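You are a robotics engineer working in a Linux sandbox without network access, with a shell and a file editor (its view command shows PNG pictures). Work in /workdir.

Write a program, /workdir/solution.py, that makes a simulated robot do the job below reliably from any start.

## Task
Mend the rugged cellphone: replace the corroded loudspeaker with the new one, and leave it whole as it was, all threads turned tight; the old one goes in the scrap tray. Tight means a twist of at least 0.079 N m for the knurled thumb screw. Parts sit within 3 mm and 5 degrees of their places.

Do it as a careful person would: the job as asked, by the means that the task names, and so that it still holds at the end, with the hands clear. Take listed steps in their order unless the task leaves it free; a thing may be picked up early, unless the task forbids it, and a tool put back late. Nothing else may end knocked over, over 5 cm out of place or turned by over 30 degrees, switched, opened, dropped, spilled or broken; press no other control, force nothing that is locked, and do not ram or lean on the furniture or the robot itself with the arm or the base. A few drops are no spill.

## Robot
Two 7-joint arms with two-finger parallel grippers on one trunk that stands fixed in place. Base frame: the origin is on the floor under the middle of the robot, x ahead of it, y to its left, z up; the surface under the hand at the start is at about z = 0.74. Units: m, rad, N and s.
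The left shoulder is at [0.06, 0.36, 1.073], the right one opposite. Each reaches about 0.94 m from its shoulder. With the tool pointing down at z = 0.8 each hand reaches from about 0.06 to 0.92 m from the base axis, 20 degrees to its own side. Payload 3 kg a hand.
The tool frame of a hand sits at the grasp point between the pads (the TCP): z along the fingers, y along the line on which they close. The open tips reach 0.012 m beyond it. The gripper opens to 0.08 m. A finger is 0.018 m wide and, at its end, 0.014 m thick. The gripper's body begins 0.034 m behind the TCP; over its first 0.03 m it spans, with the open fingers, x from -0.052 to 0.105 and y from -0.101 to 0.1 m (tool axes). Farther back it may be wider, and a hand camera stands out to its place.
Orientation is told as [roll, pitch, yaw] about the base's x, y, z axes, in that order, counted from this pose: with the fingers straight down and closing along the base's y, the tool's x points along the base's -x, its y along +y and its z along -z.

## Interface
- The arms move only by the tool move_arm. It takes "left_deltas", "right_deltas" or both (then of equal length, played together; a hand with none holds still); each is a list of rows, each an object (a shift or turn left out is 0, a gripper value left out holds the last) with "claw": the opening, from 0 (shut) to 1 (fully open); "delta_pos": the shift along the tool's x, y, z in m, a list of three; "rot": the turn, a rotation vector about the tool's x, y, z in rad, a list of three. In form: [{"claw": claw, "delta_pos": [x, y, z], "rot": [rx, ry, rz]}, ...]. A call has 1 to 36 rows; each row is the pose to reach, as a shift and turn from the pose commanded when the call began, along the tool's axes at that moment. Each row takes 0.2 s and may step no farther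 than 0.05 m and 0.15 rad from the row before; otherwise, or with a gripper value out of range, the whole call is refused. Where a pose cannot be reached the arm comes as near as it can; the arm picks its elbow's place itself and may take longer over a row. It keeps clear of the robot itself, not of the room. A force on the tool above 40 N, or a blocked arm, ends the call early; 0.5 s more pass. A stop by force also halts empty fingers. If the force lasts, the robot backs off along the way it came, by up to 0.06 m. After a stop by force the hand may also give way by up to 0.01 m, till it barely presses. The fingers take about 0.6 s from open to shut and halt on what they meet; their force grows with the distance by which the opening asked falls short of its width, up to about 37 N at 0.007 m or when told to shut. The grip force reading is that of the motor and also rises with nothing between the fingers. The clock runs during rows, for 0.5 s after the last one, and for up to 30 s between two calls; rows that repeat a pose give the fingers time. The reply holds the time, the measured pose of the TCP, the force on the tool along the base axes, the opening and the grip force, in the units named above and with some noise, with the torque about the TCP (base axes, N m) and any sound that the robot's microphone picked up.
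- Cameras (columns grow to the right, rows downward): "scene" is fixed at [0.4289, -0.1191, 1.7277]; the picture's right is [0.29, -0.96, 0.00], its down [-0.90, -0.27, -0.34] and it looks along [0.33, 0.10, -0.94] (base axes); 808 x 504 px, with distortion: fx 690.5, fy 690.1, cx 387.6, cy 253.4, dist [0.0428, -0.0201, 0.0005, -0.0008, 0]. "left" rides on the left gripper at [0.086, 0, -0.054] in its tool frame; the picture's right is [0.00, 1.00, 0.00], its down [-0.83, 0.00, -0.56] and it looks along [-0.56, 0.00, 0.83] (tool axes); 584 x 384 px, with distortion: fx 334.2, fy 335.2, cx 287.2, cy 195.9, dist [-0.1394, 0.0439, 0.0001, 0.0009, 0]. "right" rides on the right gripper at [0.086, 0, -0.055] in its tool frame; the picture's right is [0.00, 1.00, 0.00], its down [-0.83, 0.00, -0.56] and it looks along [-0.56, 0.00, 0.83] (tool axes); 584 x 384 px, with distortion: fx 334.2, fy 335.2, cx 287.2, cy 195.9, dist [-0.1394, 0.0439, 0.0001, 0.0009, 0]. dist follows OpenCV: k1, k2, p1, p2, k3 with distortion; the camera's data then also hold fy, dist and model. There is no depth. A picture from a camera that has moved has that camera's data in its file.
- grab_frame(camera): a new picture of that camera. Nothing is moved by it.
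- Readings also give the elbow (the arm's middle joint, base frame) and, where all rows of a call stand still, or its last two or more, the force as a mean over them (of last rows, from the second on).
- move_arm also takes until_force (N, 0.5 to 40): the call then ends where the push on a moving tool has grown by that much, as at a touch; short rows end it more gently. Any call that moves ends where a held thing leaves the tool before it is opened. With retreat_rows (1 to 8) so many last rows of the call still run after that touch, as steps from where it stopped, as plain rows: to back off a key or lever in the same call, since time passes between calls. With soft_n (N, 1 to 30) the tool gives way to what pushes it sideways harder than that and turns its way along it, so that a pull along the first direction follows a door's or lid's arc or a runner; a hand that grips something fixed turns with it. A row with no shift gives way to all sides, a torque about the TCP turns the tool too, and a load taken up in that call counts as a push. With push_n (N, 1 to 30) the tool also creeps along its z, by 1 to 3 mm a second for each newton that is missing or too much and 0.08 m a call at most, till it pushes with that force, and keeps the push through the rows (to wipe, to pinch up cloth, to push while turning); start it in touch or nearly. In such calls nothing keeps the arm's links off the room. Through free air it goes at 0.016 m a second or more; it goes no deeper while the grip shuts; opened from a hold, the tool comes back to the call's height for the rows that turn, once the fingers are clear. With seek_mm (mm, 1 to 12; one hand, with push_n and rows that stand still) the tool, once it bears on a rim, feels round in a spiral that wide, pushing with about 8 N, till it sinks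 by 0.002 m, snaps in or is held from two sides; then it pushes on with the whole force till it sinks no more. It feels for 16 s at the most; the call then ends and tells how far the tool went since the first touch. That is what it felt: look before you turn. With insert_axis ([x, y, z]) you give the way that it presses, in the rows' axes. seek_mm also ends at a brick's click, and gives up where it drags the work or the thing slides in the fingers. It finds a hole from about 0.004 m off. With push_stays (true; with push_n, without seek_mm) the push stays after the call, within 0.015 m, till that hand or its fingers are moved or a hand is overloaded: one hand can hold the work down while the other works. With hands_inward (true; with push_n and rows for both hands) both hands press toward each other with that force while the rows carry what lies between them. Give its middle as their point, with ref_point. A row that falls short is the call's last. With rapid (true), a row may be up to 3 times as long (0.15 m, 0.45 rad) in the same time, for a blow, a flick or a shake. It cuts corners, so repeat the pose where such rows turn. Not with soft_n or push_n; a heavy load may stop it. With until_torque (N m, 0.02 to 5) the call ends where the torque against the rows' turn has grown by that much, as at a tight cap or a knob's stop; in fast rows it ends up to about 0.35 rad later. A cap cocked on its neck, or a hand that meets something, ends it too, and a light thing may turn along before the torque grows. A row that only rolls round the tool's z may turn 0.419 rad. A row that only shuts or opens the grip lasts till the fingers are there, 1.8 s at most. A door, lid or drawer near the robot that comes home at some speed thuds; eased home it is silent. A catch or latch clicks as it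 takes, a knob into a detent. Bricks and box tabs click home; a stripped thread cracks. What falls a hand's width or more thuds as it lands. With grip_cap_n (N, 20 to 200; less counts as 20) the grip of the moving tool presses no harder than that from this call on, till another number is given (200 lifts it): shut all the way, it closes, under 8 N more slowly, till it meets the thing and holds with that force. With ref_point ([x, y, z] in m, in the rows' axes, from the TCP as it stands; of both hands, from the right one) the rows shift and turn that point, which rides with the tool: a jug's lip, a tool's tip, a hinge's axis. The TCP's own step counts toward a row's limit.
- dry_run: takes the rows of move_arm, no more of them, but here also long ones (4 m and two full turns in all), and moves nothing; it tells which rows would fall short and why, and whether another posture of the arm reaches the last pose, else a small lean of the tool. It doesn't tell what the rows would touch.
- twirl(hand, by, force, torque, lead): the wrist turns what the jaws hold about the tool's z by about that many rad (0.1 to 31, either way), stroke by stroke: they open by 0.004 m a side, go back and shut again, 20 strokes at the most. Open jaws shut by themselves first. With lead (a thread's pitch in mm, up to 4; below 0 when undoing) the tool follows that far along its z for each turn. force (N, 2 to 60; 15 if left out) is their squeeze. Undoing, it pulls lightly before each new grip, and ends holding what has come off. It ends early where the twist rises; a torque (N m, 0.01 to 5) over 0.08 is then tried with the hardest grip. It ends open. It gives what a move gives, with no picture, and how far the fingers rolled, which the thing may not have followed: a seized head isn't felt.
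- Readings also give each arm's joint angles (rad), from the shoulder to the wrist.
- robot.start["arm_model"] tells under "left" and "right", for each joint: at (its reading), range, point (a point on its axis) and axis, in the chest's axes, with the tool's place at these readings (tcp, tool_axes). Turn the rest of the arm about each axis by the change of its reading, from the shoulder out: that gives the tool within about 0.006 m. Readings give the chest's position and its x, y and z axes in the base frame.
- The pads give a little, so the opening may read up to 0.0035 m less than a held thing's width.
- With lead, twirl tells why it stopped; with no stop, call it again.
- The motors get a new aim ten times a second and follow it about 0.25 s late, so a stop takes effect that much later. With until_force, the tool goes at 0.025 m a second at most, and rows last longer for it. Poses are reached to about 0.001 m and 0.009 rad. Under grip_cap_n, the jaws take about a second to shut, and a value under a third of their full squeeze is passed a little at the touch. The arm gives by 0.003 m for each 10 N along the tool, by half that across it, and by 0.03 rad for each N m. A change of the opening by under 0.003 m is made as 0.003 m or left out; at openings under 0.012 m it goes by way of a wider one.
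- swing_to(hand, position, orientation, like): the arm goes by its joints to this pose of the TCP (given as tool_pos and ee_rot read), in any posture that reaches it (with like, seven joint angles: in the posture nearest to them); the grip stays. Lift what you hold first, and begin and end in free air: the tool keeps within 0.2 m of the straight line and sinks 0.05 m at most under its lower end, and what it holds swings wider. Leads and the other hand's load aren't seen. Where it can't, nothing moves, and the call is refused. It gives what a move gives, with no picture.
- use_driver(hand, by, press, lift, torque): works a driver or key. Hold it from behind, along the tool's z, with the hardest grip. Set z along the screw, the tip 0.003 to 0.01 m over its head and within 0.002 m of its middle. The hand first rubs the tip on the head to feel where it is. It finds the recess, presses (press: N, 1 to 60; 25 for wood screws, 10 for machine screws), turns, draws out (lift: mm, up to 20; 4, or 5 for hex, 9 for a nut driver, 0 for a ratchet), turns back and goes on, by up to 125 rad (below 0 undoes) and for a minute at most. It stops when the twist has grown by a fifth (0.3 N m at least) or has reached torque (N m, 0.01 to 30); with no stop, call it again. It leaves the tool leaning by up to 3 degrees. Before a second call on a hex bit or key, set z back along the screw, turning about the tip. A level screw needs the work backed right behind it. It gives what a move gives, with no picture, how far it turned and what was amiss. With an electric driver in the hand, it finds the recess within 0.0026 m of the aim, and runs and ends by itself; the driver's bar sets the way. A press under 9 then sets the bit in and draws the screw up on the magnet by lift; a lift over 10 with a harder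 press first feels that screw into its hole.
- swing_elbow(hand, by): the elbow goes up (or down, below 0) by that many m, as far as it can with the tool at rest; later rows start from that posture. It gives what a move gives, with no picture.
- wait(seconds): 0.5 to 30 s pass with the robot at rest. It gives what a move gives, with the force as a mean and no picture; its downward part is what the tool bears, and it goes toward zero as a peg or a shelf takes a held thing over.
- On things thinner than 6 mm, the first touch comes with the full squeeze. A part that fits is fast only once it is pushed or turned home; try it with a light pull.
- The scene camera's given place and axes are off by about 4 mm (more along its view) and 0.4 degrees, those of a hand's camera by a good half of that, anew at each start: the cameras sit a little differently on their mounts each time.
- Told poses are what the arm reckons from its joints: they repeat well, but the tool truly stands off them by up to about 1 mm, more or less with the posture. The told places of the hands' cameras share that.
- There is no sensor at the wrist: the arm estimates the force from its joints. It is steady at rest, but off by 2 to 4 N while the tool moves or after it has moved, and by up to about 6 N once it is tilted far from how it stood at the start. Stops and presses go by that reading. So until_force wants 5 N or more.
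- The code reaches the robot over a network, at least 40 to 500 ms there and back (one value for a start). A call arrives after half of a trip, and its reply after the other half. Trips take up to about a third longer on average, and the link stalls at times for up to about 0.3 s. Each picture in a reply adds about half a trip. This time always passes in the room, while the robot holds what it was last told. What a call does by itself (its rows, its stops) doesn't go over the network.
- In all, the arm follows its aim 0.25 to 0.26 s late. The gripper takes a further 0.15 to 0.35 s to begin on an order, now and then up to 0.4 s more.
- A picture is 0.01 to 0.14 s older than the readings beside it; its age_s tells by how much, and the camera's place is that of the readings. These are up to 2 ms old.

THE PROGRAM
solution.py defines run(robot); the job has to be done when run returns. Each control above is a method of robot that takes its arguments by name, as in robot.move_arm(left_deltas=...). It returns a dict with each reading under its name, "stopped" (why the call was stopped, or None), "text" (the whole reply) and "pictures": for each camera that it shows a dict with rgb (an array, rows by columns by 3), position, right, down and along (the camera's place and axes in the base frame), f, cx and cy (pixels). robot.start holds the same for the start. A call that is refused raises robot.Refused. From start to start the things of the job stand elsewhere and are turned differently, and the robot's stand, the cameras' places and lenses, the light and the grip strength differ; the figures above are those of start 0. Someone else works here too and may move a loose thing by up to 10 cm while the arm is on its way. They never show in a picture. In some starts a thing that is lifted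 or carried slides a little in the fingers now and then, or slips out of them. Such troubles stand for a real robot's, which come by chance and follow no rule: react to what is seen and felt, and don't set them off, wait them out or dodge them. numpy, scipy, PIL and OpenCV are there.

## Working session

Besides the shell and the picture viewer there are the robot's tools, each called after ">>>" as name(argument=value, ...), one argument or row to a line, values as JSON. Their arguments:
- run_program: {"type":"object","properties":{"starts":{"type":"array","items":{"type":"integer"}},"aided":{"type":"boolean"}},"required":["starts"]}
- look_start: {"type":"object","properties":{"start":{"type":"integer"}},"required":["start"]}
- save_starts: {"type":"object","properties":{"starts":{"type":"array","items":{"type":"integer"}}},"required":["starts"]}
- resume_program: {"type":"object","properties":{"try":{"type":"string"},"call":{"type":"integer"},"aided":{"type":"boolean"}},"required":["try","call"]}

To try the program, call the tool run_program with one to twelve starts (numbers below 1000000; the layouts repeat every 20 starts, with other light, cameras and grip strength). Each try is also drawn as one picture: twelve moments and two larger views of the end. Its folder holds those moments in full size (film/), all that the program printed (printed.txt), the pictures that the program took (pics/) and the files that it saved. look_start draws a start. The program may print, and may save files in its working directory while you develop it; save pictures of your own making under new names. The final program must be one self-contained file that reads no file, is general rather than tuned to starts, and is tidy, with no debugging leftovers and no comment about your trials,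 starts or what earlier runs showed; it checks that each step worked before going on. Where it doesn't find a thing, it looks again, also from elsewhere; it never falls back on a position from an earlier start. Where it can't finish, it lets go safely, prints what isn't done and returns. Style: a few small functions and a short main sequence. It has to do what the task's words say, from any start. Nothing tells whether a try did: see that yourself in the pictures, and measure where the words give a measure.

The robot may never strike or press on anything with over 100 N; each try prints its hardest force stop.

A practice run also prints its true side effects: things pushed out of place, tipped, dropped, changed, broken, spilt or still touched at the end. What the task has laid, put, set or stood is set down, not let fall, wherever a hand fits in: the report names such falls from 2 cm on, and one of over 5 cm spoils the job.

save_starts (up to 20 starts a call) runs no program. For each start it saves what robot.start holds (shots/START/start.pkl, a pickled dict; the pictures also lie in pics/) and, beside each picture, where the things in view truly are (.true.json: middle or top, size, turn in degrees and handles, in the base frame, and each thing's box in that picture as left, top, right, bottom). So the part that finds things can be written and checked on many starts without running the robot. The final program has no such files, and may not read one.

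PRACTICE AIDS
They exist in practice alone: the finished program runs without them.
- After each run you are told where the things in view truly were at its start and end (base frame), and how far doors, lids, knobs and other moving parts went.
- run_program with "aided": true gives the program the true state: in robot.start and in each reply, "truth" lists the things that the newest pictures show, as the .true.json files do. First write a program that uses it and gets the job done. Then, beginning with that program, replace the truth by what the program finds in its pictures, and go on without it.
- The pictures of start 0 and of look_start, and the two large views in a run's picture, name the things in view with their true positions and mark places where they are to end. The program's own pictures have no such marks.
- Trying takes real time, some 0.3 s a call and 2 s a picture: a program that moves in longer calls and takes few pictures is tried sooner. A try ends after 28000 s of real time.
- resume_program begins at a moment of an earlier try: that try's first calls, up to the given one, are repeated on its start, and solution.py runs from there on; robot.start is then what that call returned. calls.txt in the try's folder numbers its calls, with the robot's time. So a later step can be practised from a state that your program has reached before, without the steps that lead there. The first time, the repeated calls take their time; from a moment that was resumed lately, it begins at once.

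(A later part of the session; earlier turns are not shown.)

View /workdir/dev/a.png

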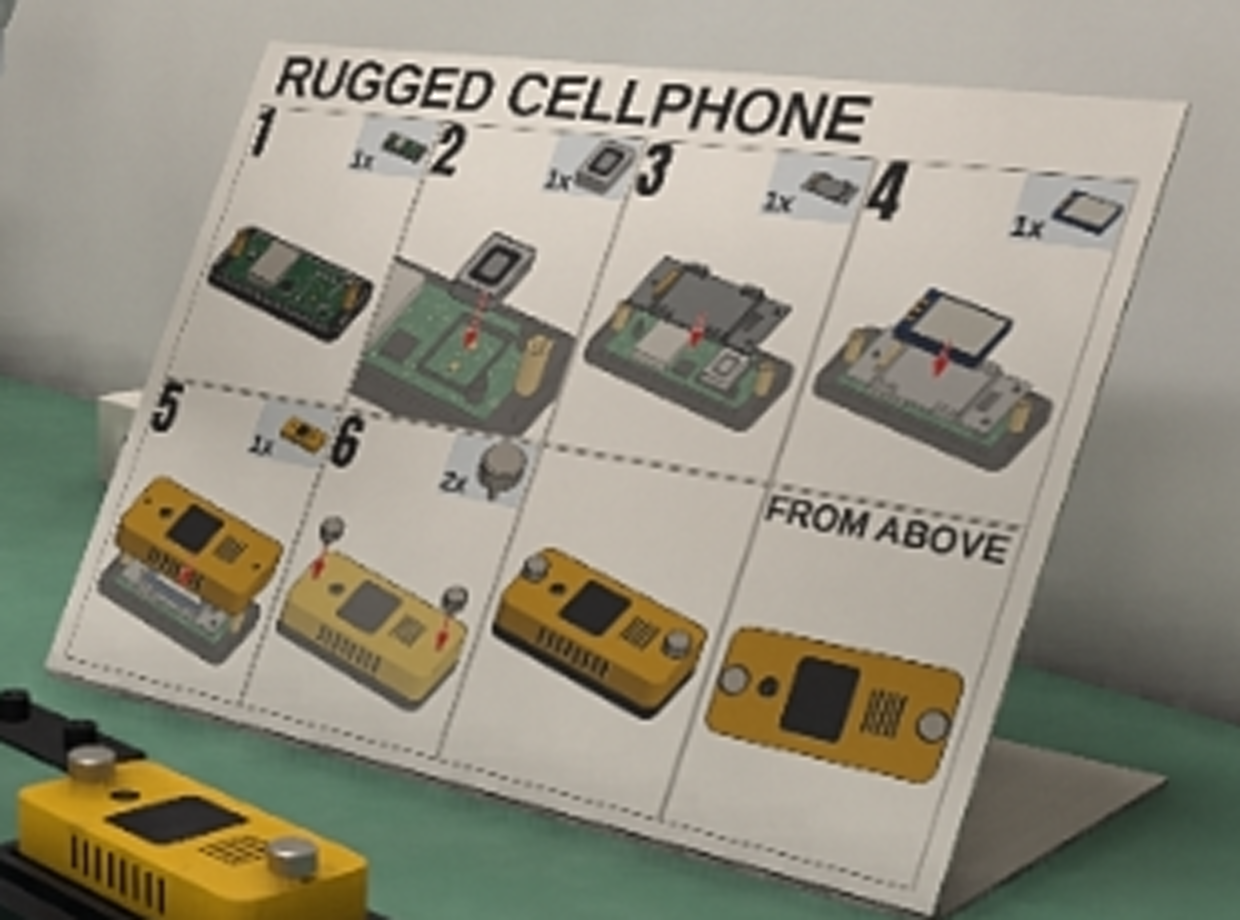

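```bash
cd /workdir; cat > dev/xlib.py <<'EOF'
import numpy as np, cv2, pickle, json
from scipy.spatial.transform import Rotation as Rot
R0 = np.diag([-1.0, 1.0, -1.0])
def rmat(yaw=0, pitch=0, roll=0):
    return Rot.from_euler('xyz', [roll, pitch, yaw]).as_matrix() @ R0
class Arm:
    def __init__(s, robot, name):
        s.robot, s.name = robot, name
        s.take(robot.start); s.n = 0
    def take(s, r):
        s.r = r
        s.p = np.array(r[s.name + '_tool_pos'])
        s.R = Rot.from_euler('xyz', r[s.name + '_ee_rot']).as_matrix() @ R0
        s.w = r[s.name + '_width']
        return r
    def show(s, tag=''):
        r = s.r; n = s.name
        print(tag, 't', r['time_s'], 'p', r[n+'_tool_pos'], 'rot', r[n+'_ee_rot'], 'F', r[n+'_force'], 'T', r[n+'_torque'], 'w', r[n+'_width'], 'g', r[n+'_grasp_force'], 'stop', r['stopped'], 'pics', list(r.get('pictures', {})))
        extra = [l for l in r['text'].split('\n') if not l.startswith(('left_', 'right_', 'chest', 'time_s'))]
        if extra: print('      ', extra)
    def go(s, p=None, R=None, w=None, step=0.04, hold=0, tag='go', **kw):
        p = s.p if p is None else np.array(p, float); R = s.R if R is None else R
        d = s.R.T @ (p - s.p); rv = Rot.from_matrix(s.R.T @ R).as_rotvec()
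        n = int(max(1, np.ceil(np.linalg.norm(d) / step), np.ceil(np.linalg.norm(rv) / 0.14)))
        rows = [dict(delta_pos=(d * k / n).tolist(), rot=(rv * k / n).tolist()) for k in range(1, n + 1)]
        rows += [dict(rows[-1]) for _ in range(hold)]
        if w is not None: rows[0]['claw'] = w / 0.08
        s.take(s.robot.move_arm(**{s.name + '_deltas': rows}, **kw)); s.show(tag)
        return s.r
    def grip(s, w, **kw):
        s.take(s.robot.move_arm(**{s.name + '_deltas': [dict(claw=w / 0.08)]}, **kw)); s.show('grip')
    def pic(s, tag, cam=None):
        r = s.robot.grab_frame(camera=cam or s.name)
        pickle.dump(dict(pic=r['pictures'][cam or s.name], p=s.p, R=s.R, w=s.w, truth=r.get('truth')), open(tag + '.pkl', 'wb'))
        cv2.imwrite('x_' + tag + '.png', r['pictures'][cam or s.name]['rgb'][:, :, ::-1])
        return r
def things(r):
    T = {}
    tr = r['truth']
    for t in (tr['things'] if isinstance(tr, dict) else tr):
        if 'centre' in t: T.setdefault(t['name'], []).append(t)
    return T
EOF
cat > dev/e1.py <<'EOF'
def run(robot):
    L = Arm(robot, 'left'); Rr = Arm(robot, 'right')
    print(robot.start['truth'])
    print([m for m in dir(robot) if not m.startswith('_')])
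    T = things(robot.start)
    c = np.array(T['rugged cellphone'][0]['centre'])
    L.go(c + [0.0, 0, 0.10], rmat(0))
    r = L.pic('p0'); print(r.keys()); print(r['text'])
    L.go(c + [0.0, 0, 0.06], rmat(0)); L.pic('p1')
    L.go(c + [0.0, 0, 0.06], rmat(np.pi/2)); L.pic('p2')
    L.go(c + [0.0, 0, 0.10], rmat(0))
    L.go(c + [0.0, 0, 0.06], rmat(-np.pi/2)); L.pic('p3')
    L.go(c + [0.0, 0, 0.15], rmat(0))
    lf = np.array(T['leaflet'][0]['centre'])
    for k, dy in enumerate([0.14, 0.05, -0.05, -0.14]):
        L.go([lf[0] - 0.10, lf[1] + dy, 1.0], rmat(0, -0.35)); L.pic(f'l{k}')
    L.go(c + [0.0, 0.1, 0.15], rmat(0))
    s = np.array(T['screw stand'][0]['centre'])
    L.go(s + [0.0, 0, 0.05], rmat(0)); L.pic('s0')
    s = np.array(T['new loudspeaker'][0]['centre'])
    Rr.go(s + [0.0, 0, 0.05], rmat(0)); Rr.pic('n0')
    Rr.go(s + [0.0, 0, 0.02], rmat(0)); Rr.pic('n1')
    print(robot.dry_run(right_deltas=[dict(delta_pos=[-0.2,0,0])]))
EOF
cat dev/xlib.py dev/e1.py > solution.py
```

```text
(no output)
```

>>> run_program(
  starts=[2],
  aided=true,
)

```text
start 2: the program ran to its end; ended at 35 s after 26 calls; force stops 0; side effects: none; picture: runs/002_start2/film.png
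truly, at the start (base frame, m): new loudspeaker middle [0.62, -0.175, 0.755], turned -82.0 degrees; yellow rear shell middle [0.558, 0.01, 0.771], turned -90.0 degrees; knurled thumb screw middle [0.558, 0.065, 0.782], turned -90.0 degrees; knurled thumb screw middle [0.558, -0.045, 0.782], turned -90.0 degrees; scrap tray top [0.488, -0.23, 0.744], turned -90.0 degrees; screw stand middle [0.638, 0.21, 0.746], turned -90.0 degrees; rugged cellphone middle [0.558, 0.01, 0.766], turned -90.0 degrees; leaflet middle [0.818, 0.089, 0.873], turned -79.0 degrees; scrap tray middle [0.488, -0.23, 0.751], turned -90.0 degrees; spare part rest middle [0.62, -0.175, 0.746], turned -82.0 degrees
truly, at the end (base frame, m): new loudspeaker middle [0.62, -0.175, 0.755], turned -82.0 degrees; yellow rear shell middle [0.558, 0.01, 0.771], turned -90.0 degrees; knurled thumb screw middle [0.558, 0.065, 0.782], turned -90.0 degrees; knurled thumb screw middle [0.558, -0.045, 0.782], turned -90.0 degrees; scrap tray top [0.488, -0.23, 0.744], turned -90.0 degrees; spare part rest middle [0.62, -0.175, 0.746], turned -82.0 degrees; screw stand middle [0.638, 0.21, 0.746], turned -90.0 degrees; scrap tray middle [0.488, -0.23, 0.751], turned -90.0 degrees; rugged cellphone middle [0.558, 0.01, 0.766], turned -90.0 degrees; leaflet middle [0.818, 0.089, 0.873], turned -79.0 degrees
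1.745]"]
go t 28.4 p [0.5578, 0.1097, 0.9154] rot [-0.005, -0.007, -0.003] F [0.4, -3.5, 0.7] T [0.27, 0.11, -0.01] w 0.08 g 0.0 stop None pics []
       ["left joints allow a turn about the tool's z of: [4.712, -1.745]"]
go t 30.3 p [0.6382, 0.2106, 0.7967] rot [0.002, 0.007, 0.0] F [-2.1, -2.0, 0.9] T [0.2, -0.12, -0.04] w 0.08 g 0.1 stop None pics []
       ["left joints allow a turn about the tool's z of: [4.538, -2.443]"]
go t 33.1 p [0.6197, -0.1747, 0.8055] rot [0.0, 0.002, 0.0] F [-1.5, 0.7, 0.6] T [0.09, -0.16, -0.12] w 0.08 g 0.0 stop None pics []
       ["right joints allow a turn about the tool's z of: [2.443, -4.538]"]
go t 34.5 p [0.6206, -0.175, 0.7749] rot [0.0, 0.0, 0.0] F [-0.8, -0.7, 0.2] T [0.07, -0.39, -0.06] w 0.08 g 0.0 stop None pics []
       ["right joints allow a turn about the tool's z of: [2.443, -4.712]"]
{'stopped': None, 'text': 'every row is in reach', 'every row is in reach': '', 'truth': [{'name': 'new loudspeaker', 'centre': [0.62, -0.175, 0.755], 'size': [0.02, 0.028, 0.007], 'yaw': -82.0, 'tilt': 0, 'foot_top_z': [0.752, 0.759]}, {'name': 'yellow rear shell', 'centre': [0.558, 0.01, 0.771], 'size': [0.128, 0.058, 0.02], 'yaw': -90.0, 'tilt': 0, 'foot_top_z': [0.761, 0.781]}, {'name': 'knurled thumb screw', 'centre': [0.558, 0.065, 0.782], 'size': [0.016, 0.016, 0.018], 'yaw': -90.0, 'tilt': 0, 'foot_top_z': [0.773, 0.791]}, {'name': 'knurled thumb screw', 'centre': [0.558, -0.045, 0.782], 'size': [0.016, 0.016, 0.018], 'yaw': -90.0, 'tilt': 0, 'foot_top_z': [0.773, 0.791]}, {'name': 'scrap tray', 'top': [0.488, -0.23, 0.744], 'size': [0.1, 0.076], 'yaw': -90.0}, {'name': 'spare part rest', 'centre': [0.62, -0.175, 0.746], 'size': [0.07, 0.07, 0.012], 'yaw': -82.0, 'tilt': 0, 'foot_top_z': [0.74, 0.752]}, {'name': 'screw stand', 'centre':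 [0.638, 0.21, 0.746], 'size': [0.09, 0.036, 0.013], 'yaw': -90.0, 'tilt': 0, 'foot_top_z': [0.74, 0.753]}, {'name': 'scrap tray', 'centre': [0.488, -0.23, 0.751], 'size': [0.11, 0.085, 0.022], 'yaw': -90.0, 'tilt': 0, 'foot_top_z': [0.74, 0.762]}, {'name': 'rugged cellphone', 'centre': [0.558, 0.01, 0.766], 'size': [0.128, 0.058, 0.027], 'yaw': -90.0, 'tilt': 0, 'foot_top_z': [0.752, 0.779]}, {'name': 'leaflet', 'centre': [0.818, 0.089, 0.873], 'size': [0.42, 0.193, 0.265], 'yaw': -79.0, 'tilt': 0, 'foot_top_z': [0.74, 1.005]}, {'name': 'glass film carton', 'centre': [0.958, 0.47, 0.765], 'size': [0.17, 0.1, 0.05], 'yaw': -93.0, 'tilt': 0, 'foot_top_z': [0.74, 0.79]}], 'pictures': {}}
```

```bash
cd /workdir; ls runs/002_start2 runs/002_start2/*/ | head -90; cut -c1-260 runs/002_start2/printed.txt | head -50; cat runs/002_start2/calls.txt | cut -c1-200 | head -8
```

```text
runs/002_start2:
calls.txt
film
film.png
l0.pkl
l1.pkl
l2.pkl
l3.pkl
n0.pkl
n1.pkl
p0.pkl
p1.pkl
p2.pkl
p3.pkl
pics
printed.txt
s0.pkl
solution.py
x_l0.png
x_l1.png
x_l2.png
x_l3.png
x_n0.png
x_n1.png
x_p0.png
x_p1.png
x_p2.png
x_p3.png
x_s0.png

runs/002_start2/film/:
00_0s.png
01_7s.png
02_7s.png
03_14s.png
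04_14s.png
05_20s.png
06_20s.png
07_26s.png
08_26s.png
09_33s.png
10_33s.png
11_35s.png

runs/002_start2/pics/:
000_left.json
000_left.png
000_right.json
000_right.png
000_scene.json
000_scene.png
002_left.json
002_left.png
004_left.json
004_left.png
007_left.json
007_left.png
011_left.json
011_left.png
015_left.json
015_left.png
017_left.json
017_left.png
019_left.json
019_left.png
022_left.json
022_left.png
025_left.json
025_left.png
028_right.json
028_right.png
030_right.json
030_right.png
[{'name': 'new loudspeaker', 'centre': [0.62, -0.175, 0.755], 'size': [0.02, 0.028, 0.007], 'yaw': -82.0, 'tilt': 0, 'foot_top_z': [0.752, 0.759]}, {'name': 'yellow rear shell', 'centre': [0.558, 0.01, 0.771], 'size': [0.128, 0.058, 0.02], 'yaw': -90.0, 'tilt'
['Refused', 'start']
go t 2.1 p [0.5581, 0.0102, 0.8659] rot [0.003, 0.002, 0.0] F [-3.1, -0.4, 1.1] T [-0.17, -0.33, 0.11] w 0.08 g 0.0 stop None pics []
       ["left joints allow a turn about the tool's z of: [4.887, -2.094]"]
dict_keys(['stopped', 'text', 'taken', 'truth', 'pictures'])
taken
go t 3.5 p [0.5581, 0.0101, 0.8268] rot [-0.002, 0.0, 0.0] F [-3.2, -2.0, 0.3] T [0.18, -0.18, -0.05] w 0.08 g 0.2 stop None pics []
       ["left joints allow a turn about the tool's z of: [4.887, -2.094]"]
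go t 7.2 p [0.5577, 0.0097, 0.8253] rot [-0.005, 0.0, 1.572] F [-2.3, -0.7, -0.8] T [-0.03, -0.15, -0.01] w 0.08 g 0.1 stop None pics []
       ["left joints allow a turn about the tool's z of: [6.283, -0.524]"]
go t 10.8 p [0.5586, 0.0097, 0.8667] rot [-0.002, -0.002, -0.002] F [-2.3, 0.1, -1.3] T [-0.15, -0.06, -0.12] w 0.08 g 0.0 stop None pics []
       ["left joints allow a turn about the tool's z of: [4.887, -2.094]"]
go t 14.0 p [0.5575, 0.0105, 0.825] rot [-0.004, 0.001, -1.572] F [-1.8, -0.6, 1.3] T [-0.04, -0.02, 0.11] w 0.08 g 0.1 stop None pics []
       ["left joints allow a turn about the tool's z of: [3.316, -3.665]"]
go t 17.8 p [0.5583, 0.0099, 0.9164] rot [0.0, -0.002, 0.002] F [-0.5, -1.5, 1.0] T [0.16, -0.02, -0.05] w 0.08 g 0.1 stop None pics []
       ["left joints allow a turn about the tool's z of: [4.887, -1.571]"]
go t 20.2 p [0.7178, 0.2286, 0.9996] rot [-0.004, -0.342, -0.002] F [0.3, -1.6, 0.1] T [0.2, 0.12, -0.05] w 0.08 g 0.0 stop None pics []
       ["left joints allow a turn about the tool's z of: [4.538, -2.443]"]
go t 22.1 p [0.7186, 0.1391, 0.9992] rot [0.002, -0.354, -0.002] F [-1.8, -0.7, -0.1] T [0.08, -0.04, -0.05] w 0.08 g 0.0 stop None pics []
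       ["left joints allow a turn about the tool's z of: [4.363, -2.269]"]
go t 24.0 p [0.7179, 0.0401, 1.0004] rot [0.007, -0.353, 0.004] F [-0.7, -2.3, 1.8] T [0.21, 0.09, 0.1] w 0.08 g 0.0 stop None pics []
       ["left joints allow a turn about the tool's z of: [4.538, -2.094]"]
go t 25.8 p [0.7181, -0.0517, 1.0] rot [-0.003, -0.347, 0.0] F [-0.5, 0.1, -0.1] T [-0.15, -0.02, -0.05] w 0.08 g 0.1 stop None pics []
       ["left joints allow a turn about the tool's z of: [4.712, -1.745]"]
go t 28.4 p [0.5578, 0.1097, 0.9154] rot [-0.005, -0.007, -0.003] F [0.4, -3.5, 0.7] T [0.27, 0.11, -0.01] w 0.08 g 0.0 stop None pics []
       ["left joints allow a turn about the tool's z of: [4.712, -1.745]"]
go t 30.3 p [0.6382, 0.2106, 0.7967] rot [0.002, 0.007, 0.0] F [-2.1, -2.0, 0.9] T [0.2, -0.12, -0.04] w 0.08 g 0.1 stop None pics []
       ["left joints allow a turn about the tool's z of: [4.538, -2.443]"]
go t 33.1 p [0.6197, -0.1747, 0.8055] rot [0.0, 0.002, 0.0] F [-1.5, 0.7, 0.6] T [0.09, -0.16, -0.12] w 0.08 g 0.0 stop None pics []
       ["right joints allow a turn about the tool's z of: [2.443, -4.538]"]
go t 34.5 p [0.6206, -0.175, 0.7749] rot [0.0, 0.0, 0.0] F [-0.8, -0.7, 0.2] T [0.07, -0.39, -0.06] w 0.08 g 0.0 stop None pics []
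       ["right joints allow a turn about the tool's z of: [2.443, -4.712]"]
{'stopped': None, 'text': 'every row is in reach', 'every row is in reach': '', 'truth': [{'name': 'new loudspeaker', 'centre': [0.62, -0.175, 0.755], 'size': [0.02, 0.028, 0.007], 'yaw': -82.0, 'tilt': 0, 'foot_top_z': [0.752, 0.759]}, {'name': 'yellow rear s
1 2.1 s move_arm
2 2.4 s grab_frame
3 3.5 s move_arm
4 3.8 s grab_frame
5 7.2 s move_arm
6 7.4 s grab_frame
7 10.8 s move_arm
8 14.0 s move_arm
```

```bash
cd /workdir; cat > dev/mont.py <<'EOF'
import sys, cv2, numpy as np
out, cols, scale = sys.argv[1], int(sys.argv[2]), float(sys.argv[3])
ims = []
for f in sys.argv[4:]:
    rot = f.endswith('@'); f = f.rstrip('@')
    i = cv2.imread(f)
    if rot: i = i[::-1, ::-1].copy()
    i = cv2.resize(i, None, fx=scale, fy=scale, interpolation=cv2.INTER_CUBIC if scale > 1 else cv2.INTER_AREA)
    cv2.putText(i, f.split('/')[-1][:-4], (4, 14), cv2.FONT_HERSHEY_SIMPLEX, 0.5, (255, 0, 255), 1)
    ims.append(i)
h = max(i.shape[0] for i in ims); w = max(i.shape[1] for i in ims)
ims = [cv2.copyMakeBorder(i, 0, h - i.shape[0], 0, w - i.shape[1], 0) for i in ims]
while len(ims) % cols: ims.append(np.zeros_like(ims[0]))
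cv2.imwrite(out, np.vstack([np.hstack(ims[i:i + cols]) for i in range(0, len(ims), cols)]))
EOF
R=runs/002_start2; python3 dev/mont.py dev/a.png 2 1.4 $R/x_l0.png@ $R/x_l1.png@ $R/x_l2.png@ $R/x_l3.png@;  python3 dev/mont.py dev/b.png 2 1.4 $R/x_p1.png $R/x_p2.png $R/x_p3.png $R/x_s0.png $R/x_n0.png $R/x_n1.png
```

```text
(no output)
```

View /workdir/dev/a.png

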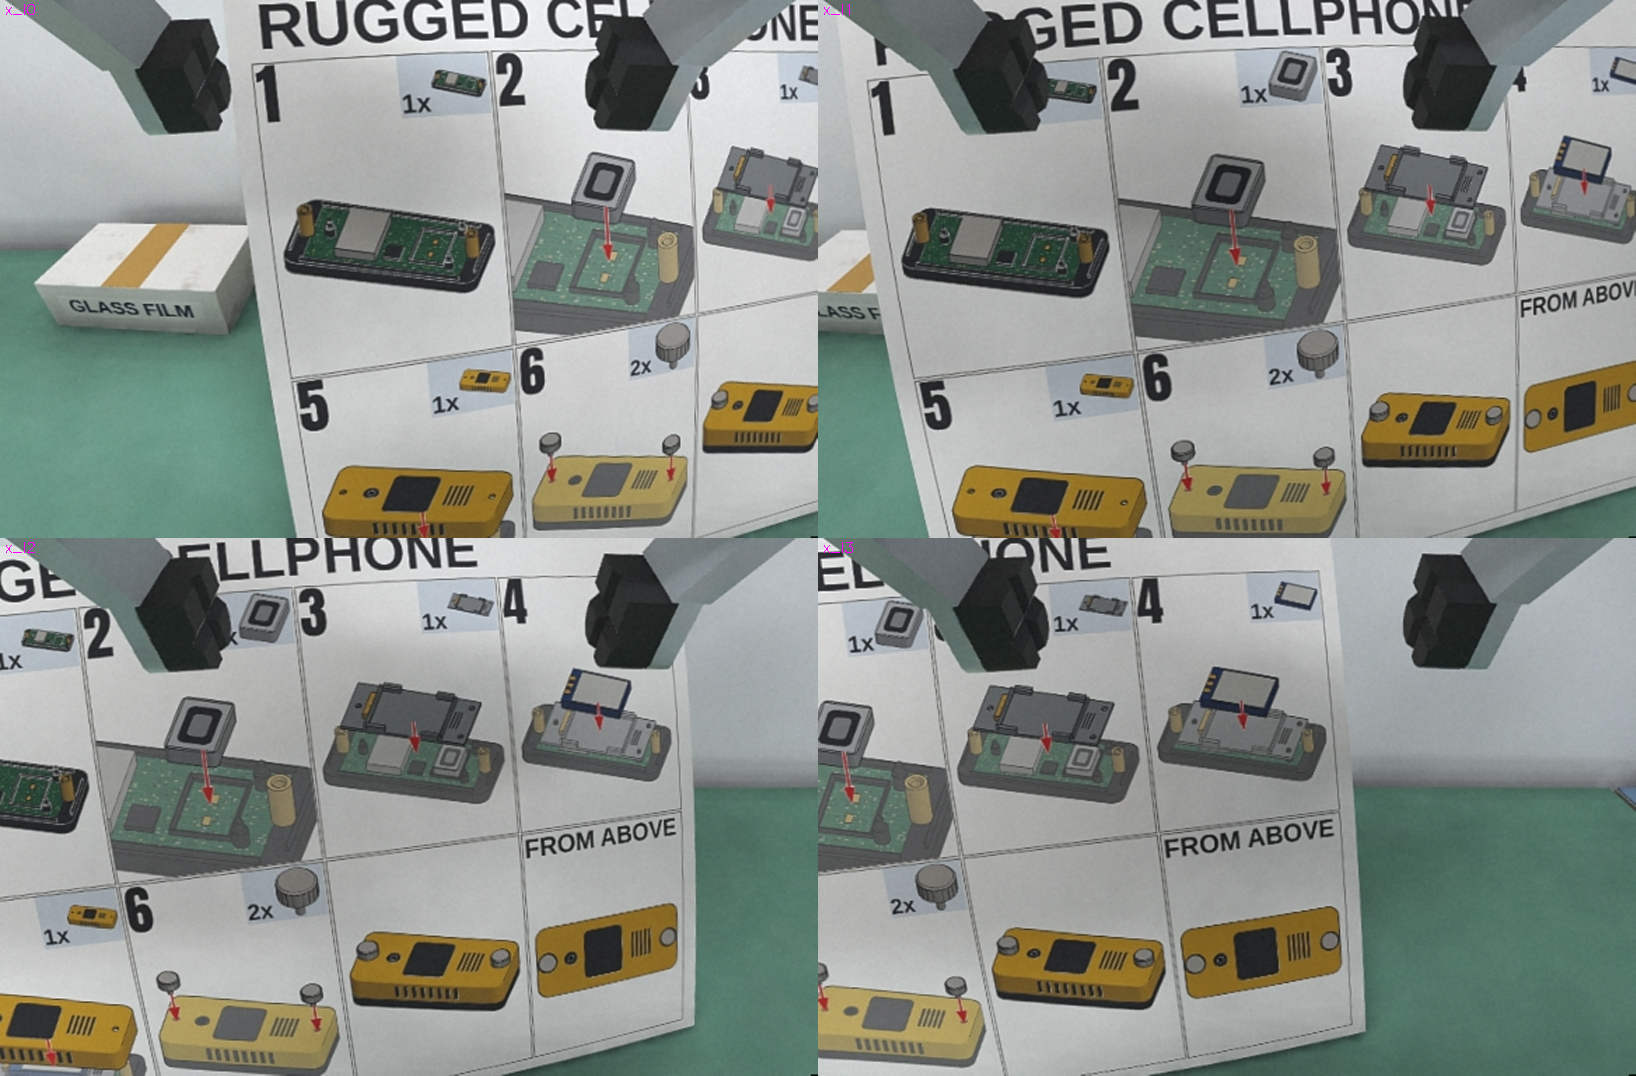

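View /workdir/dev/b.png

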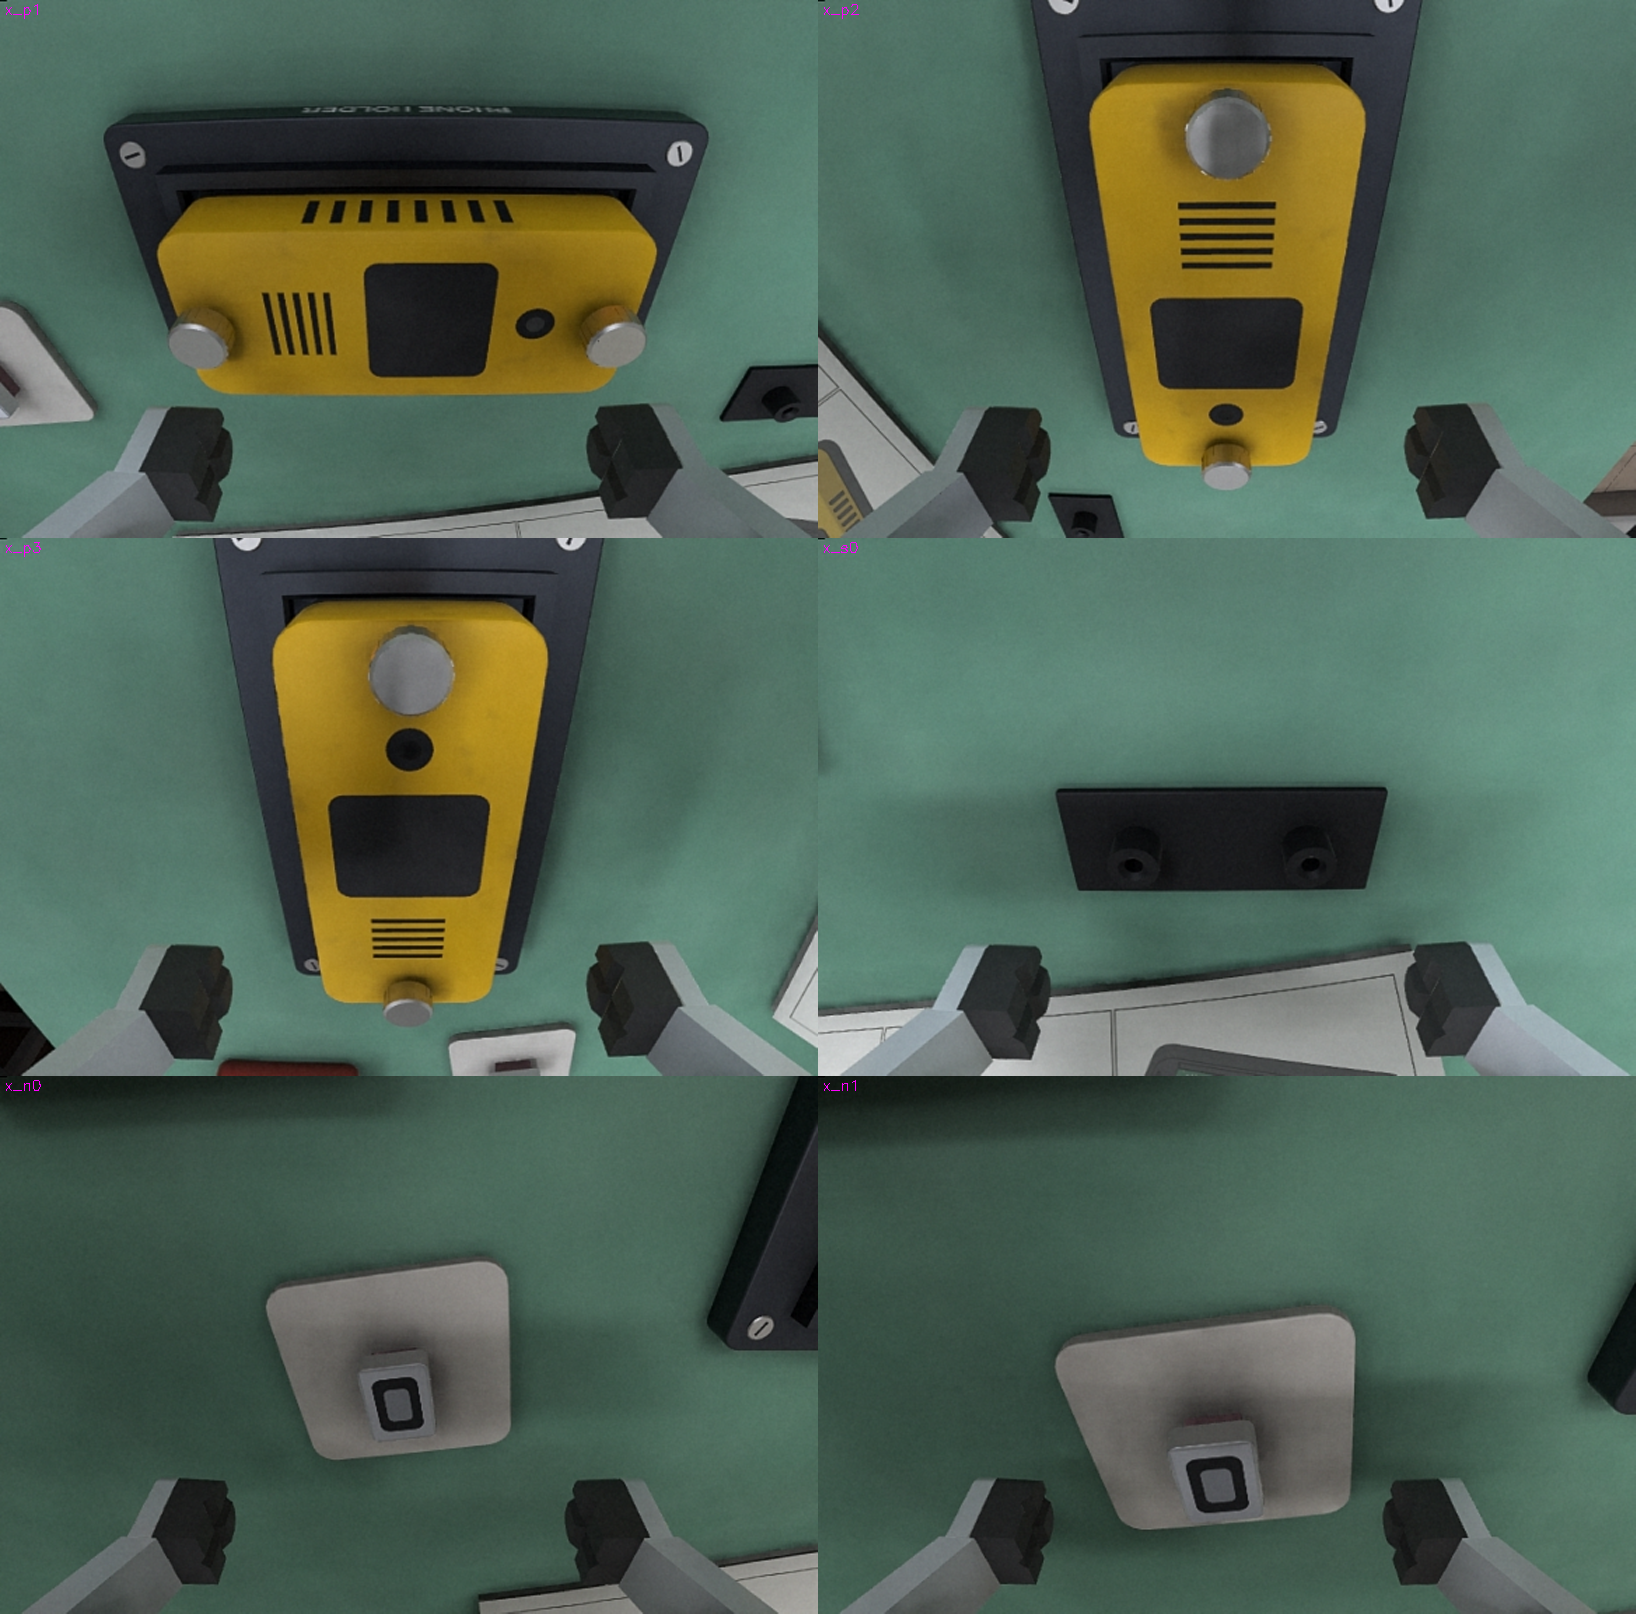

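```bash
cd /workdir; sed -i "s/if not l.startswith(('left_', 'right_', 'chest', 'time_s'))/if not l.startswith(('left_', 'right_', 'chest', 'time_s', 'left joints', 'right joints'))/" dev/xlib.py
cat >> dev/xlib.py <<'EOF'
def tell(r, *names):
    for t in r['truth']:
        if any(n in t['name'] for n in names): print('      truth', t)
EOF
cat > dev/e2.py <<'EOF'
def run(robot):
    L = Arm(robot, 'left')
    T = things(robot.start)
    c = np.array(T['rugged cellphone'][0]['centre'])
    s = np.array(T['screw stand'][0]['centre'])
    for k, dy in enumerate([0.055, -0.055]):
        L.go([c[0], c[1] + dy, 0.83], rmat(0), w=0.03)
        L.go([c[0], c[1] + dy, 0.7945], rmat(0), hold=1)
        L.pic(f'a{k}')
        for j in range(3):
            r = L.take(robot.twirl(hand='left', by=-31, force=20, lead=-1.0)); L.show('twirl'); tell(r, 'screw')
            if L.w < 0.018: break
        L.pic(f'b{k}')
        L.go(L.p + [0, 0, 0.03]); tell(L.r, 'thumb')
        L.go(None, rmat(0)); L.pic(f'c{k}'); tell(L.r, 'thumb')
        L.go([s[0], s[1] + (0.025 if k == 0 else -0.025), 0.82], rmat(0))
        L.go([s[0], s[1] + (0.025 if k == 0 else -0.025), 0.782], rmat(0))
        L.pic(f'd{k}')
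        L.go([s[0], s[1] + (0.025 if k == 0 else -0.025), 0.762], rmat(0), step=0.003, until_force=6); tell(L.r, 'thumb')
        L.grip(0.03)
        L.go(L.p + [0, 0, 0.06]); L.pic(f'e{k}'); tell(L.r, 'thumb')
EOF
cat dev/xlib.py dev/e2.py > solution.py
```

```text
(no output)
```

>>> run_program(
  starts=[4],
  aided=true,
)

```text
start 4: the program ran to its end; ended at 407 s after 34 calls; force stops 0; side effects: none; picture: runs/003_start4/film.png
truly, at the start (base frame, m): new loudspeaker middle [0.694, -0.059, 0.755], turned -105.0 degrees; yellow rear shell middle [0.608, 0.11, 0.771], turned -90.0 degrees; knurled thumb screw middle [0.608, 0.165, 0.782], turned -90.0 degrees; knurled thumb screw middle [0.608, 0.055, 0.782], turned -90.0 degrees; scrap tray top [0.538, -0.13, 0.744], turned -90.0 degrees; rugged cellphone middle [0.608, 0.11, 0.766], turned -90.0 degrees; scrap tray middle [0.538, -0.13, 0.751], turned -90.0 degrees; screw stand middle [0.688, 0.31, 0.746], turned -90.0 degrees; spare part rest middle [0.694, -0.059, 0.746], turned -105.0 degrees; leaflet middle [0.897, 0.101, 0.873], turned -82.0 degrees
truly, at the end (base frame, m): new loudspeaker middle [0.694, -0.059, 0.755], turned -105.0 degrees; yellow rear shell middle [0.608, 0.11, 0.771], turned -90.0 degrees; knurled thumb screw middle [0.687, 0.334, 0.753], turned -99.0 degrees; knurled thumb screw middle [0.687, 0.286, 0.753], turned -104.0 degrees; scrap tray top [0.538, -0.13, 0.744], turned -90.0 degrees; screw stand middle [0.687, 0.31, 0.746], turned -90.0 degrees; rugged cellphone middle [0.608, 0.11, 0.766], turned -90.0 degrees; leaflet middle [0.897, 0.101, 0.873], turned -82.0 degrees; scrap tray middle [0.538, -0.13, 0.751], turned -90.0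 degrees; spare part rest middle [0.694, -0.059, 0.746], turned -105.0 degrees; glass film carton middle [1.008, 0.57, 0.765], turned -93.0 degrees
, 0.12] w 0.0147 g 36.9 stop None pics []
      truth {'name': 'knurled thumb screw', 'centre': [0.687, 0.334, 0.753], 'size': [0.016, 0.016, 0.018], 'yaw': -98.0, 'tilt': 3, 'foot_top_z': [0.744, 0.763]}
      truth {'name': 'knurled thumb screw', 'centre': [0.608, 0.055, 0.821], 'size': [0.016, 0.016, 0.018], 'yaw': 3.0, 'tilt': 0, 'foot_top_z': [0.812, 0.83]}
go t 397.7 p [0.6075, 0.0561, 0.8355] rot [0.002, -0.002, 0.007] F [0.6, -0.2, -0.6] T [0.09, 0.2, -0.15] w 0.0147 g 36.6 stop None pics []
      truth {'name': 'knurled thumb screw', 'centre': [0.687, 0.334, 0.753], 'size': [0.016, 0.016, 0.018], 'yaw': -98.0, 'tilt': 3, 'foot_top_z': [0.744, 0.763]}
      truth {'name': 'knurled thumb screw', 'centre': [0.607, 0.056, 0.822], 'size': [0.016, 0.016, 0.018], 'yaw': -98.0, 'tilt': 1, 'foot_top_z': [0.812, 0.831]}
go t 400.2 p [0.6886, 0.2844, 0.8193] rot [-0.005, 0.0, 0.0] F [1.8, -0.1, -1.0] T [0.01, 0.15, 0.13] w 0.0147 g 37.3 stop None pics []
go t 401.2 p [0.6885, 0.2854, 0.7821] rot [0.003, -0.002, -0.007] F [0.6, -1.0, -1.6] T [0.17, 0.13, 0.1] w 0.0147 g 37.1 stop None pics []
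go t 403.8 p [0.6883, 0.285, 0.768] rot [0.003, -0.003, 0.002] F [1.2, 0.7, 0.6] T [0.03, 0.06, 0.01] w 0.0147 g 37.3 stop stopped in row 7 (left hand): the force on the tool changed by as much as was asked; the commanded pose now lies on the row's line, as far along as the tool got pics []
       ["stopped in row 7 (left hand): the force on the tool changed by as much as was asked; the commanded pose now lies on the row's line, as far along as the tool got"]
      truth {'name': 'knurled thumb screw', 'centre': [0.687, 0.334, 0.753], 'size': [0.016, 0.016, 0.018], 'yaw': -99.0, 'tilt': 4, 'foot_top_z': [0.744, 0.763]}
      truth {'name': 'knurled thumb screw', 'centre': [0.688, 0.285, 0.754], 'size': [0.016, 0.016, 0.018], 'yaw': -99.0, 'tilt': 1, 'foot_top_z': [0.745, 0.763]}
grip t 405.0 p [0.6876, 0.2851, 0.7678] rot [0.003, 0.005, 0.002] F [0.5, 0.6, 0.1] T [0.04, -0.01, 0.0] w 0.0298 g 0.0 stop None pics []
go t 406.1 p [0.6876, 0.2852, 0.8273] rot [0.003, 0.005, 0.002] F [2.3, 0.3, -2.2] T [0.15, 0.22, -0.03] w 0.0298 g 0.1 stop None pics []
      truth {'name': 'knurled thumb screw', 'centre': [0.687, 0.334, 0.753], 'size': [0.016, 0.016, 0.018], 'yaw': -99.0, 'tilt': 3, 'foot_top_z': [0.744, 0.763]}
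      truth {'name': 'knurled thumb screw', 'centre': [0.687, 0.286, 0.753], 'size': [0.016, 0.016, 0.018], 'yaw': -104.0, 'tilt': 4, 'foot_top_z': [0.744, 0.763]}
```

```bash
cd /workdir; R=runs/003_start4; cut -c1-420 $R/printed.txt | head -32; cat $R/calls.txt | tr '\n' ';'; python3 dev/mont.py dev/a.png 3 1 $R/x_{a0,b0,c0,d0,e0,c1,d1,e1}.png
```

```text
go t 2.6 p [0.6076, 0.165, 0.8309] rot [0.0, -0.002, 0.004] F [0.8, -0.3, -1.4] T [0.07, 0.12, 0.05] w 0.0298 g 0.1 stop None pics []
go t 4.5 p [0.6084, 0.1645, 0.7939] rot [-0.002, -0.002, -0.005] F [0.6, 0.2, 0.7] T [0.14, 0.07, -0.03] w 0.0298 g 0.0 stop None pics []
twirl t 71.6 p [0.6078, 0.1646, 0.7956] rot [0.0, 0.011, 2.101] F [0.4, -0.5, -0.3] T [-0.21, -0.05, 0.14] w 0.025 g 0.1 stop None pics []
       ['fingers rolled: -14.661', 'strokes: 6']
      truth {'name': 'knurled thumb screw', 'centre': [0.608, 0.165, 0.784], 'size': [0.016, 0.016, 0.018], 'yaw': 30.0, 'tilt': 0, 'foot_top_z': [0.775, 0.793]}
      truth {'name': 'knurled thumb screw', 'centre': [0.608, 0.055, 0.782], 'size': [0.016, 0.016, 0.018], 'yaw': -90.0, 'tilt': 0, 'foot_top_z': [0.773, 0.791]}
      truth {'name': 'screw stand', 'centre': [0.688, 0.31, 0.746], 'size': [0.09, 0.036, 0.013], 'yaw': -90.0, 'tilt': 0, 'foot_top_z': [0.74, 0.753]}
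twirl t 144.9 p [0.6077, 0.1653, 0.7991] rot [-0.002, 0.012, 2.103] F [1.0, -0.1, -1.2] T [0.1, 0.38, -0.09] w 0.025 g 0.0 stop None pics []
       ['fingers rolled: -15.708', 'strokes: 6']
      truth {'name': 'knurled thumb screw', 'centre': [0.608, 0.165, 0.786], 'size': [0.016, 0.016, 0.018], 'yaw': -153.0, 'tilt': 0, 'foot_top_z': [0.777, 0.795]}
      truth {'name': 'knurled thumb screw', 'centre': [0.608, 0.055, 0.782], 'size': [0.016, 0.016, 0.018], 'yaw': -90.0, 'tilt': 0, 'foot_top_z': [0.773, 0.791]}
      truth {'name': 'screw stand', 'centre': [0.688, 0.31, 0.746], 'size': [0.09, 0.036, 0.013], 'yaw': -90.0, 'tilt': 0, 'foot_top_z': [0.74, 0.753]}
twirl t 188.9 p [0.6065, 0.1658, 0.8059] rot [-0.003, 0.011, 2.105] F [0.9, -1.3, -0.3] T [0.21, 0.1, -0.02] w 0.0147 g 17.3 stop it has come off its thread and is still held pics []
       ['fingers rolled: -9.425', 'strokes: 4', 'stopped: it has come off its thread and is still held']
      truth {'name': 'knurled thumb screw', 'centre': [0.607, 0.165, 0.792], 'size': [0.016, 0.016, 0.018], 'yaw': 25.0, 'tilt': 1, 'foot_top_z': [0.783, 0.801]}
      truth {'name': 'knurled thumb screw', 'centre': [0.608, 0.055, 0.782], 'size': [0.016, 0.016, 0.018], 'yaw': -90.0, 'tilt': 0, 'foot_top_z': [0.773, 0.791]}
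      truth {'name': 'screw stand', 'centre': [0.688, 0.31, 0.746], 'size': [0.09, 0.036, 0.013], 'yaw': -90.0, 'tilt': 0, 'foot_top_z': [0.74, 0.753]}
go t 190.2 p [0.6068, 0.1656, 0.836] rot [-0.003, 0.011, 2.103] F [1.2, -1.0, -1.0] T [0.26, 0.17, 0.18] w 0.0145 g 36.9 stop None pics []
      truth {'name': 'knurled thumb screw', 'centre': [0.608, 0.165, 0.822], 'size': [0.016, 0.016, 0.018], 'yaw': 25.0, 'tilt': 1, 'foot_top_z': [0.813, 0.832]}
      truth {'name': 'knurled thumb screw', 'centre': [0.608, 0.055, 0.782], 'size': [0.016, 0.016, 0.018], 'yaw': -90.0, 'tilt': 0, 'foot_top_z': [0.773, 0.791]}
go t 194.1 p [0.6069, 0.1663, 0.8365] rot [0.004, 0.0, 0.009] F [1.5, -1.0, -0.2] T [0.13, 0.1, 0.07] w 0.0145 g 36.4 stop None pics []
      truth {'name': 'knurled thumb screw', 'centre': [0.606, 0.166, 0.822], 'size': [0.016, 0.016, 0.018], 'yaw': -95.0, 'tilt': 0, 'foot_top_z': [0.813, 0.832]}
      truth {'name': 'knurled thumb screw', 'centre': [0.608, 0.055, 0.782], 'size': [0.016, 0.016, 0.018], 'yaw': -90.0, 'tilt': 0, 'foot_top_z': [0.773, 0.791]}
go t 196.3 p [0.6884, 0.3345, 0.8193] rot [-0.007, -0.005, 0.0] F [-0.6, -0.1, 0.1] T [0.15, -0.14, 0.2] w 0.0145 g 37.3 stop None pics []
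go t 197.2 p [0.6883, 0.3351, 0.7828] rot [0.002, 0.002, 0.0] F [-1.6, -0.7, -0.4] T [0.1, -0.17, 0.08] w 0.0145 g 36.5 stop None pics []
go t 199.7 p [0.6875, 0.3346, 0.7678] rot [0.002, 0.003, 0.0] F [0.6, -0.5, 0.3] T [0.12, 0.06, 0.05] w 0.0145 g 37.1 stop stopped in row 7 (left hand): the force on the tool changed by as much as was asked; the commanded pose now lies on the row's line, as far along as the tool got pics []
       ["stopped in row 7 (left hand): the force on the tool changed by as much as was asked; the commanded pose now lies on the row's line, as far along as the tool got"]
      truth {'name': 'knurled thumb screw', 'centre': [0.687, 0.335, 0.754], 'size': [0.016, 0.016, 0.018], 'yaw': -96.0, 'tilt': 1, 'foot_top_z': [0.745, 0.763]}
      truth {'name': 'knurled thumb screw', 'centre': [0.608, 0.055, 0.782], 'size': [0.016, 0.016, 0.018], 'yaw': -90.0, 'tilt': 0, 'foot_top_z': [0.773, 0.791]}
grip t 201.0 p [0.6875, 0.3346, 0.7678] rot [0.002, 0.003, 0.0] F [0.5, -0.4, 0.5] T [0.11, 0.06, 0.04] w 0.0304 g 0.1 stop None pics []
go t 202.1 p [0.6873, 0.3351, 0.8275] rot [0.002, 0.003, 0.0] F [-0.1, -1.1, -1.5] T [0.05, 0.05, 0.05] w 0.0304 g 0.1 stop None pics []
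      truth {'name': 'knurled thumb screw', 'centre': [0.687, 0.334, 0.753], 'size': [0.016, 0.016, 0.018], 'yaw': -98.0, 'tilt': 3, 'foot_top_z': [0.744, 0.763]}
1 2.6 s move_arm;2 4.5 s move_arm;3 4.7 s grab_frame;4 71.6 s twirl;5 144.9 s twirl;6 188.9 s twirl;7 189.1 s grab_frame;8 190.2 s move_arm;9 194.1 s move_arm;10 194.3 s grab_frame;11 196.3 s move_arm;12 197.2 s move_arm;13 197.5 s grab_frame;14 199.7 s move_arm;15 201.0 s move_arm;16 202.1 s move_arm;17 202.3 s grab_frame;18 204.8 s move_arm;19 205.9 s move_arm;20 206.1 s grab_frame;21 271.0 s twirl;22 333.8 s twirl;23 393.0 s twirl;24 393.2 s grab_frame;25 394.3 s move_arm;26 397.7 s move_arm;27 397.9 s grab_frame;28 400.2 s move_arm;29 401.2 s move_arm;30 401.5 s grab_frame;31 403.8 s move_arm;32 405.0 s move_arm;33 406.1 s move_arm;34 406.3 s grab_frame;
```

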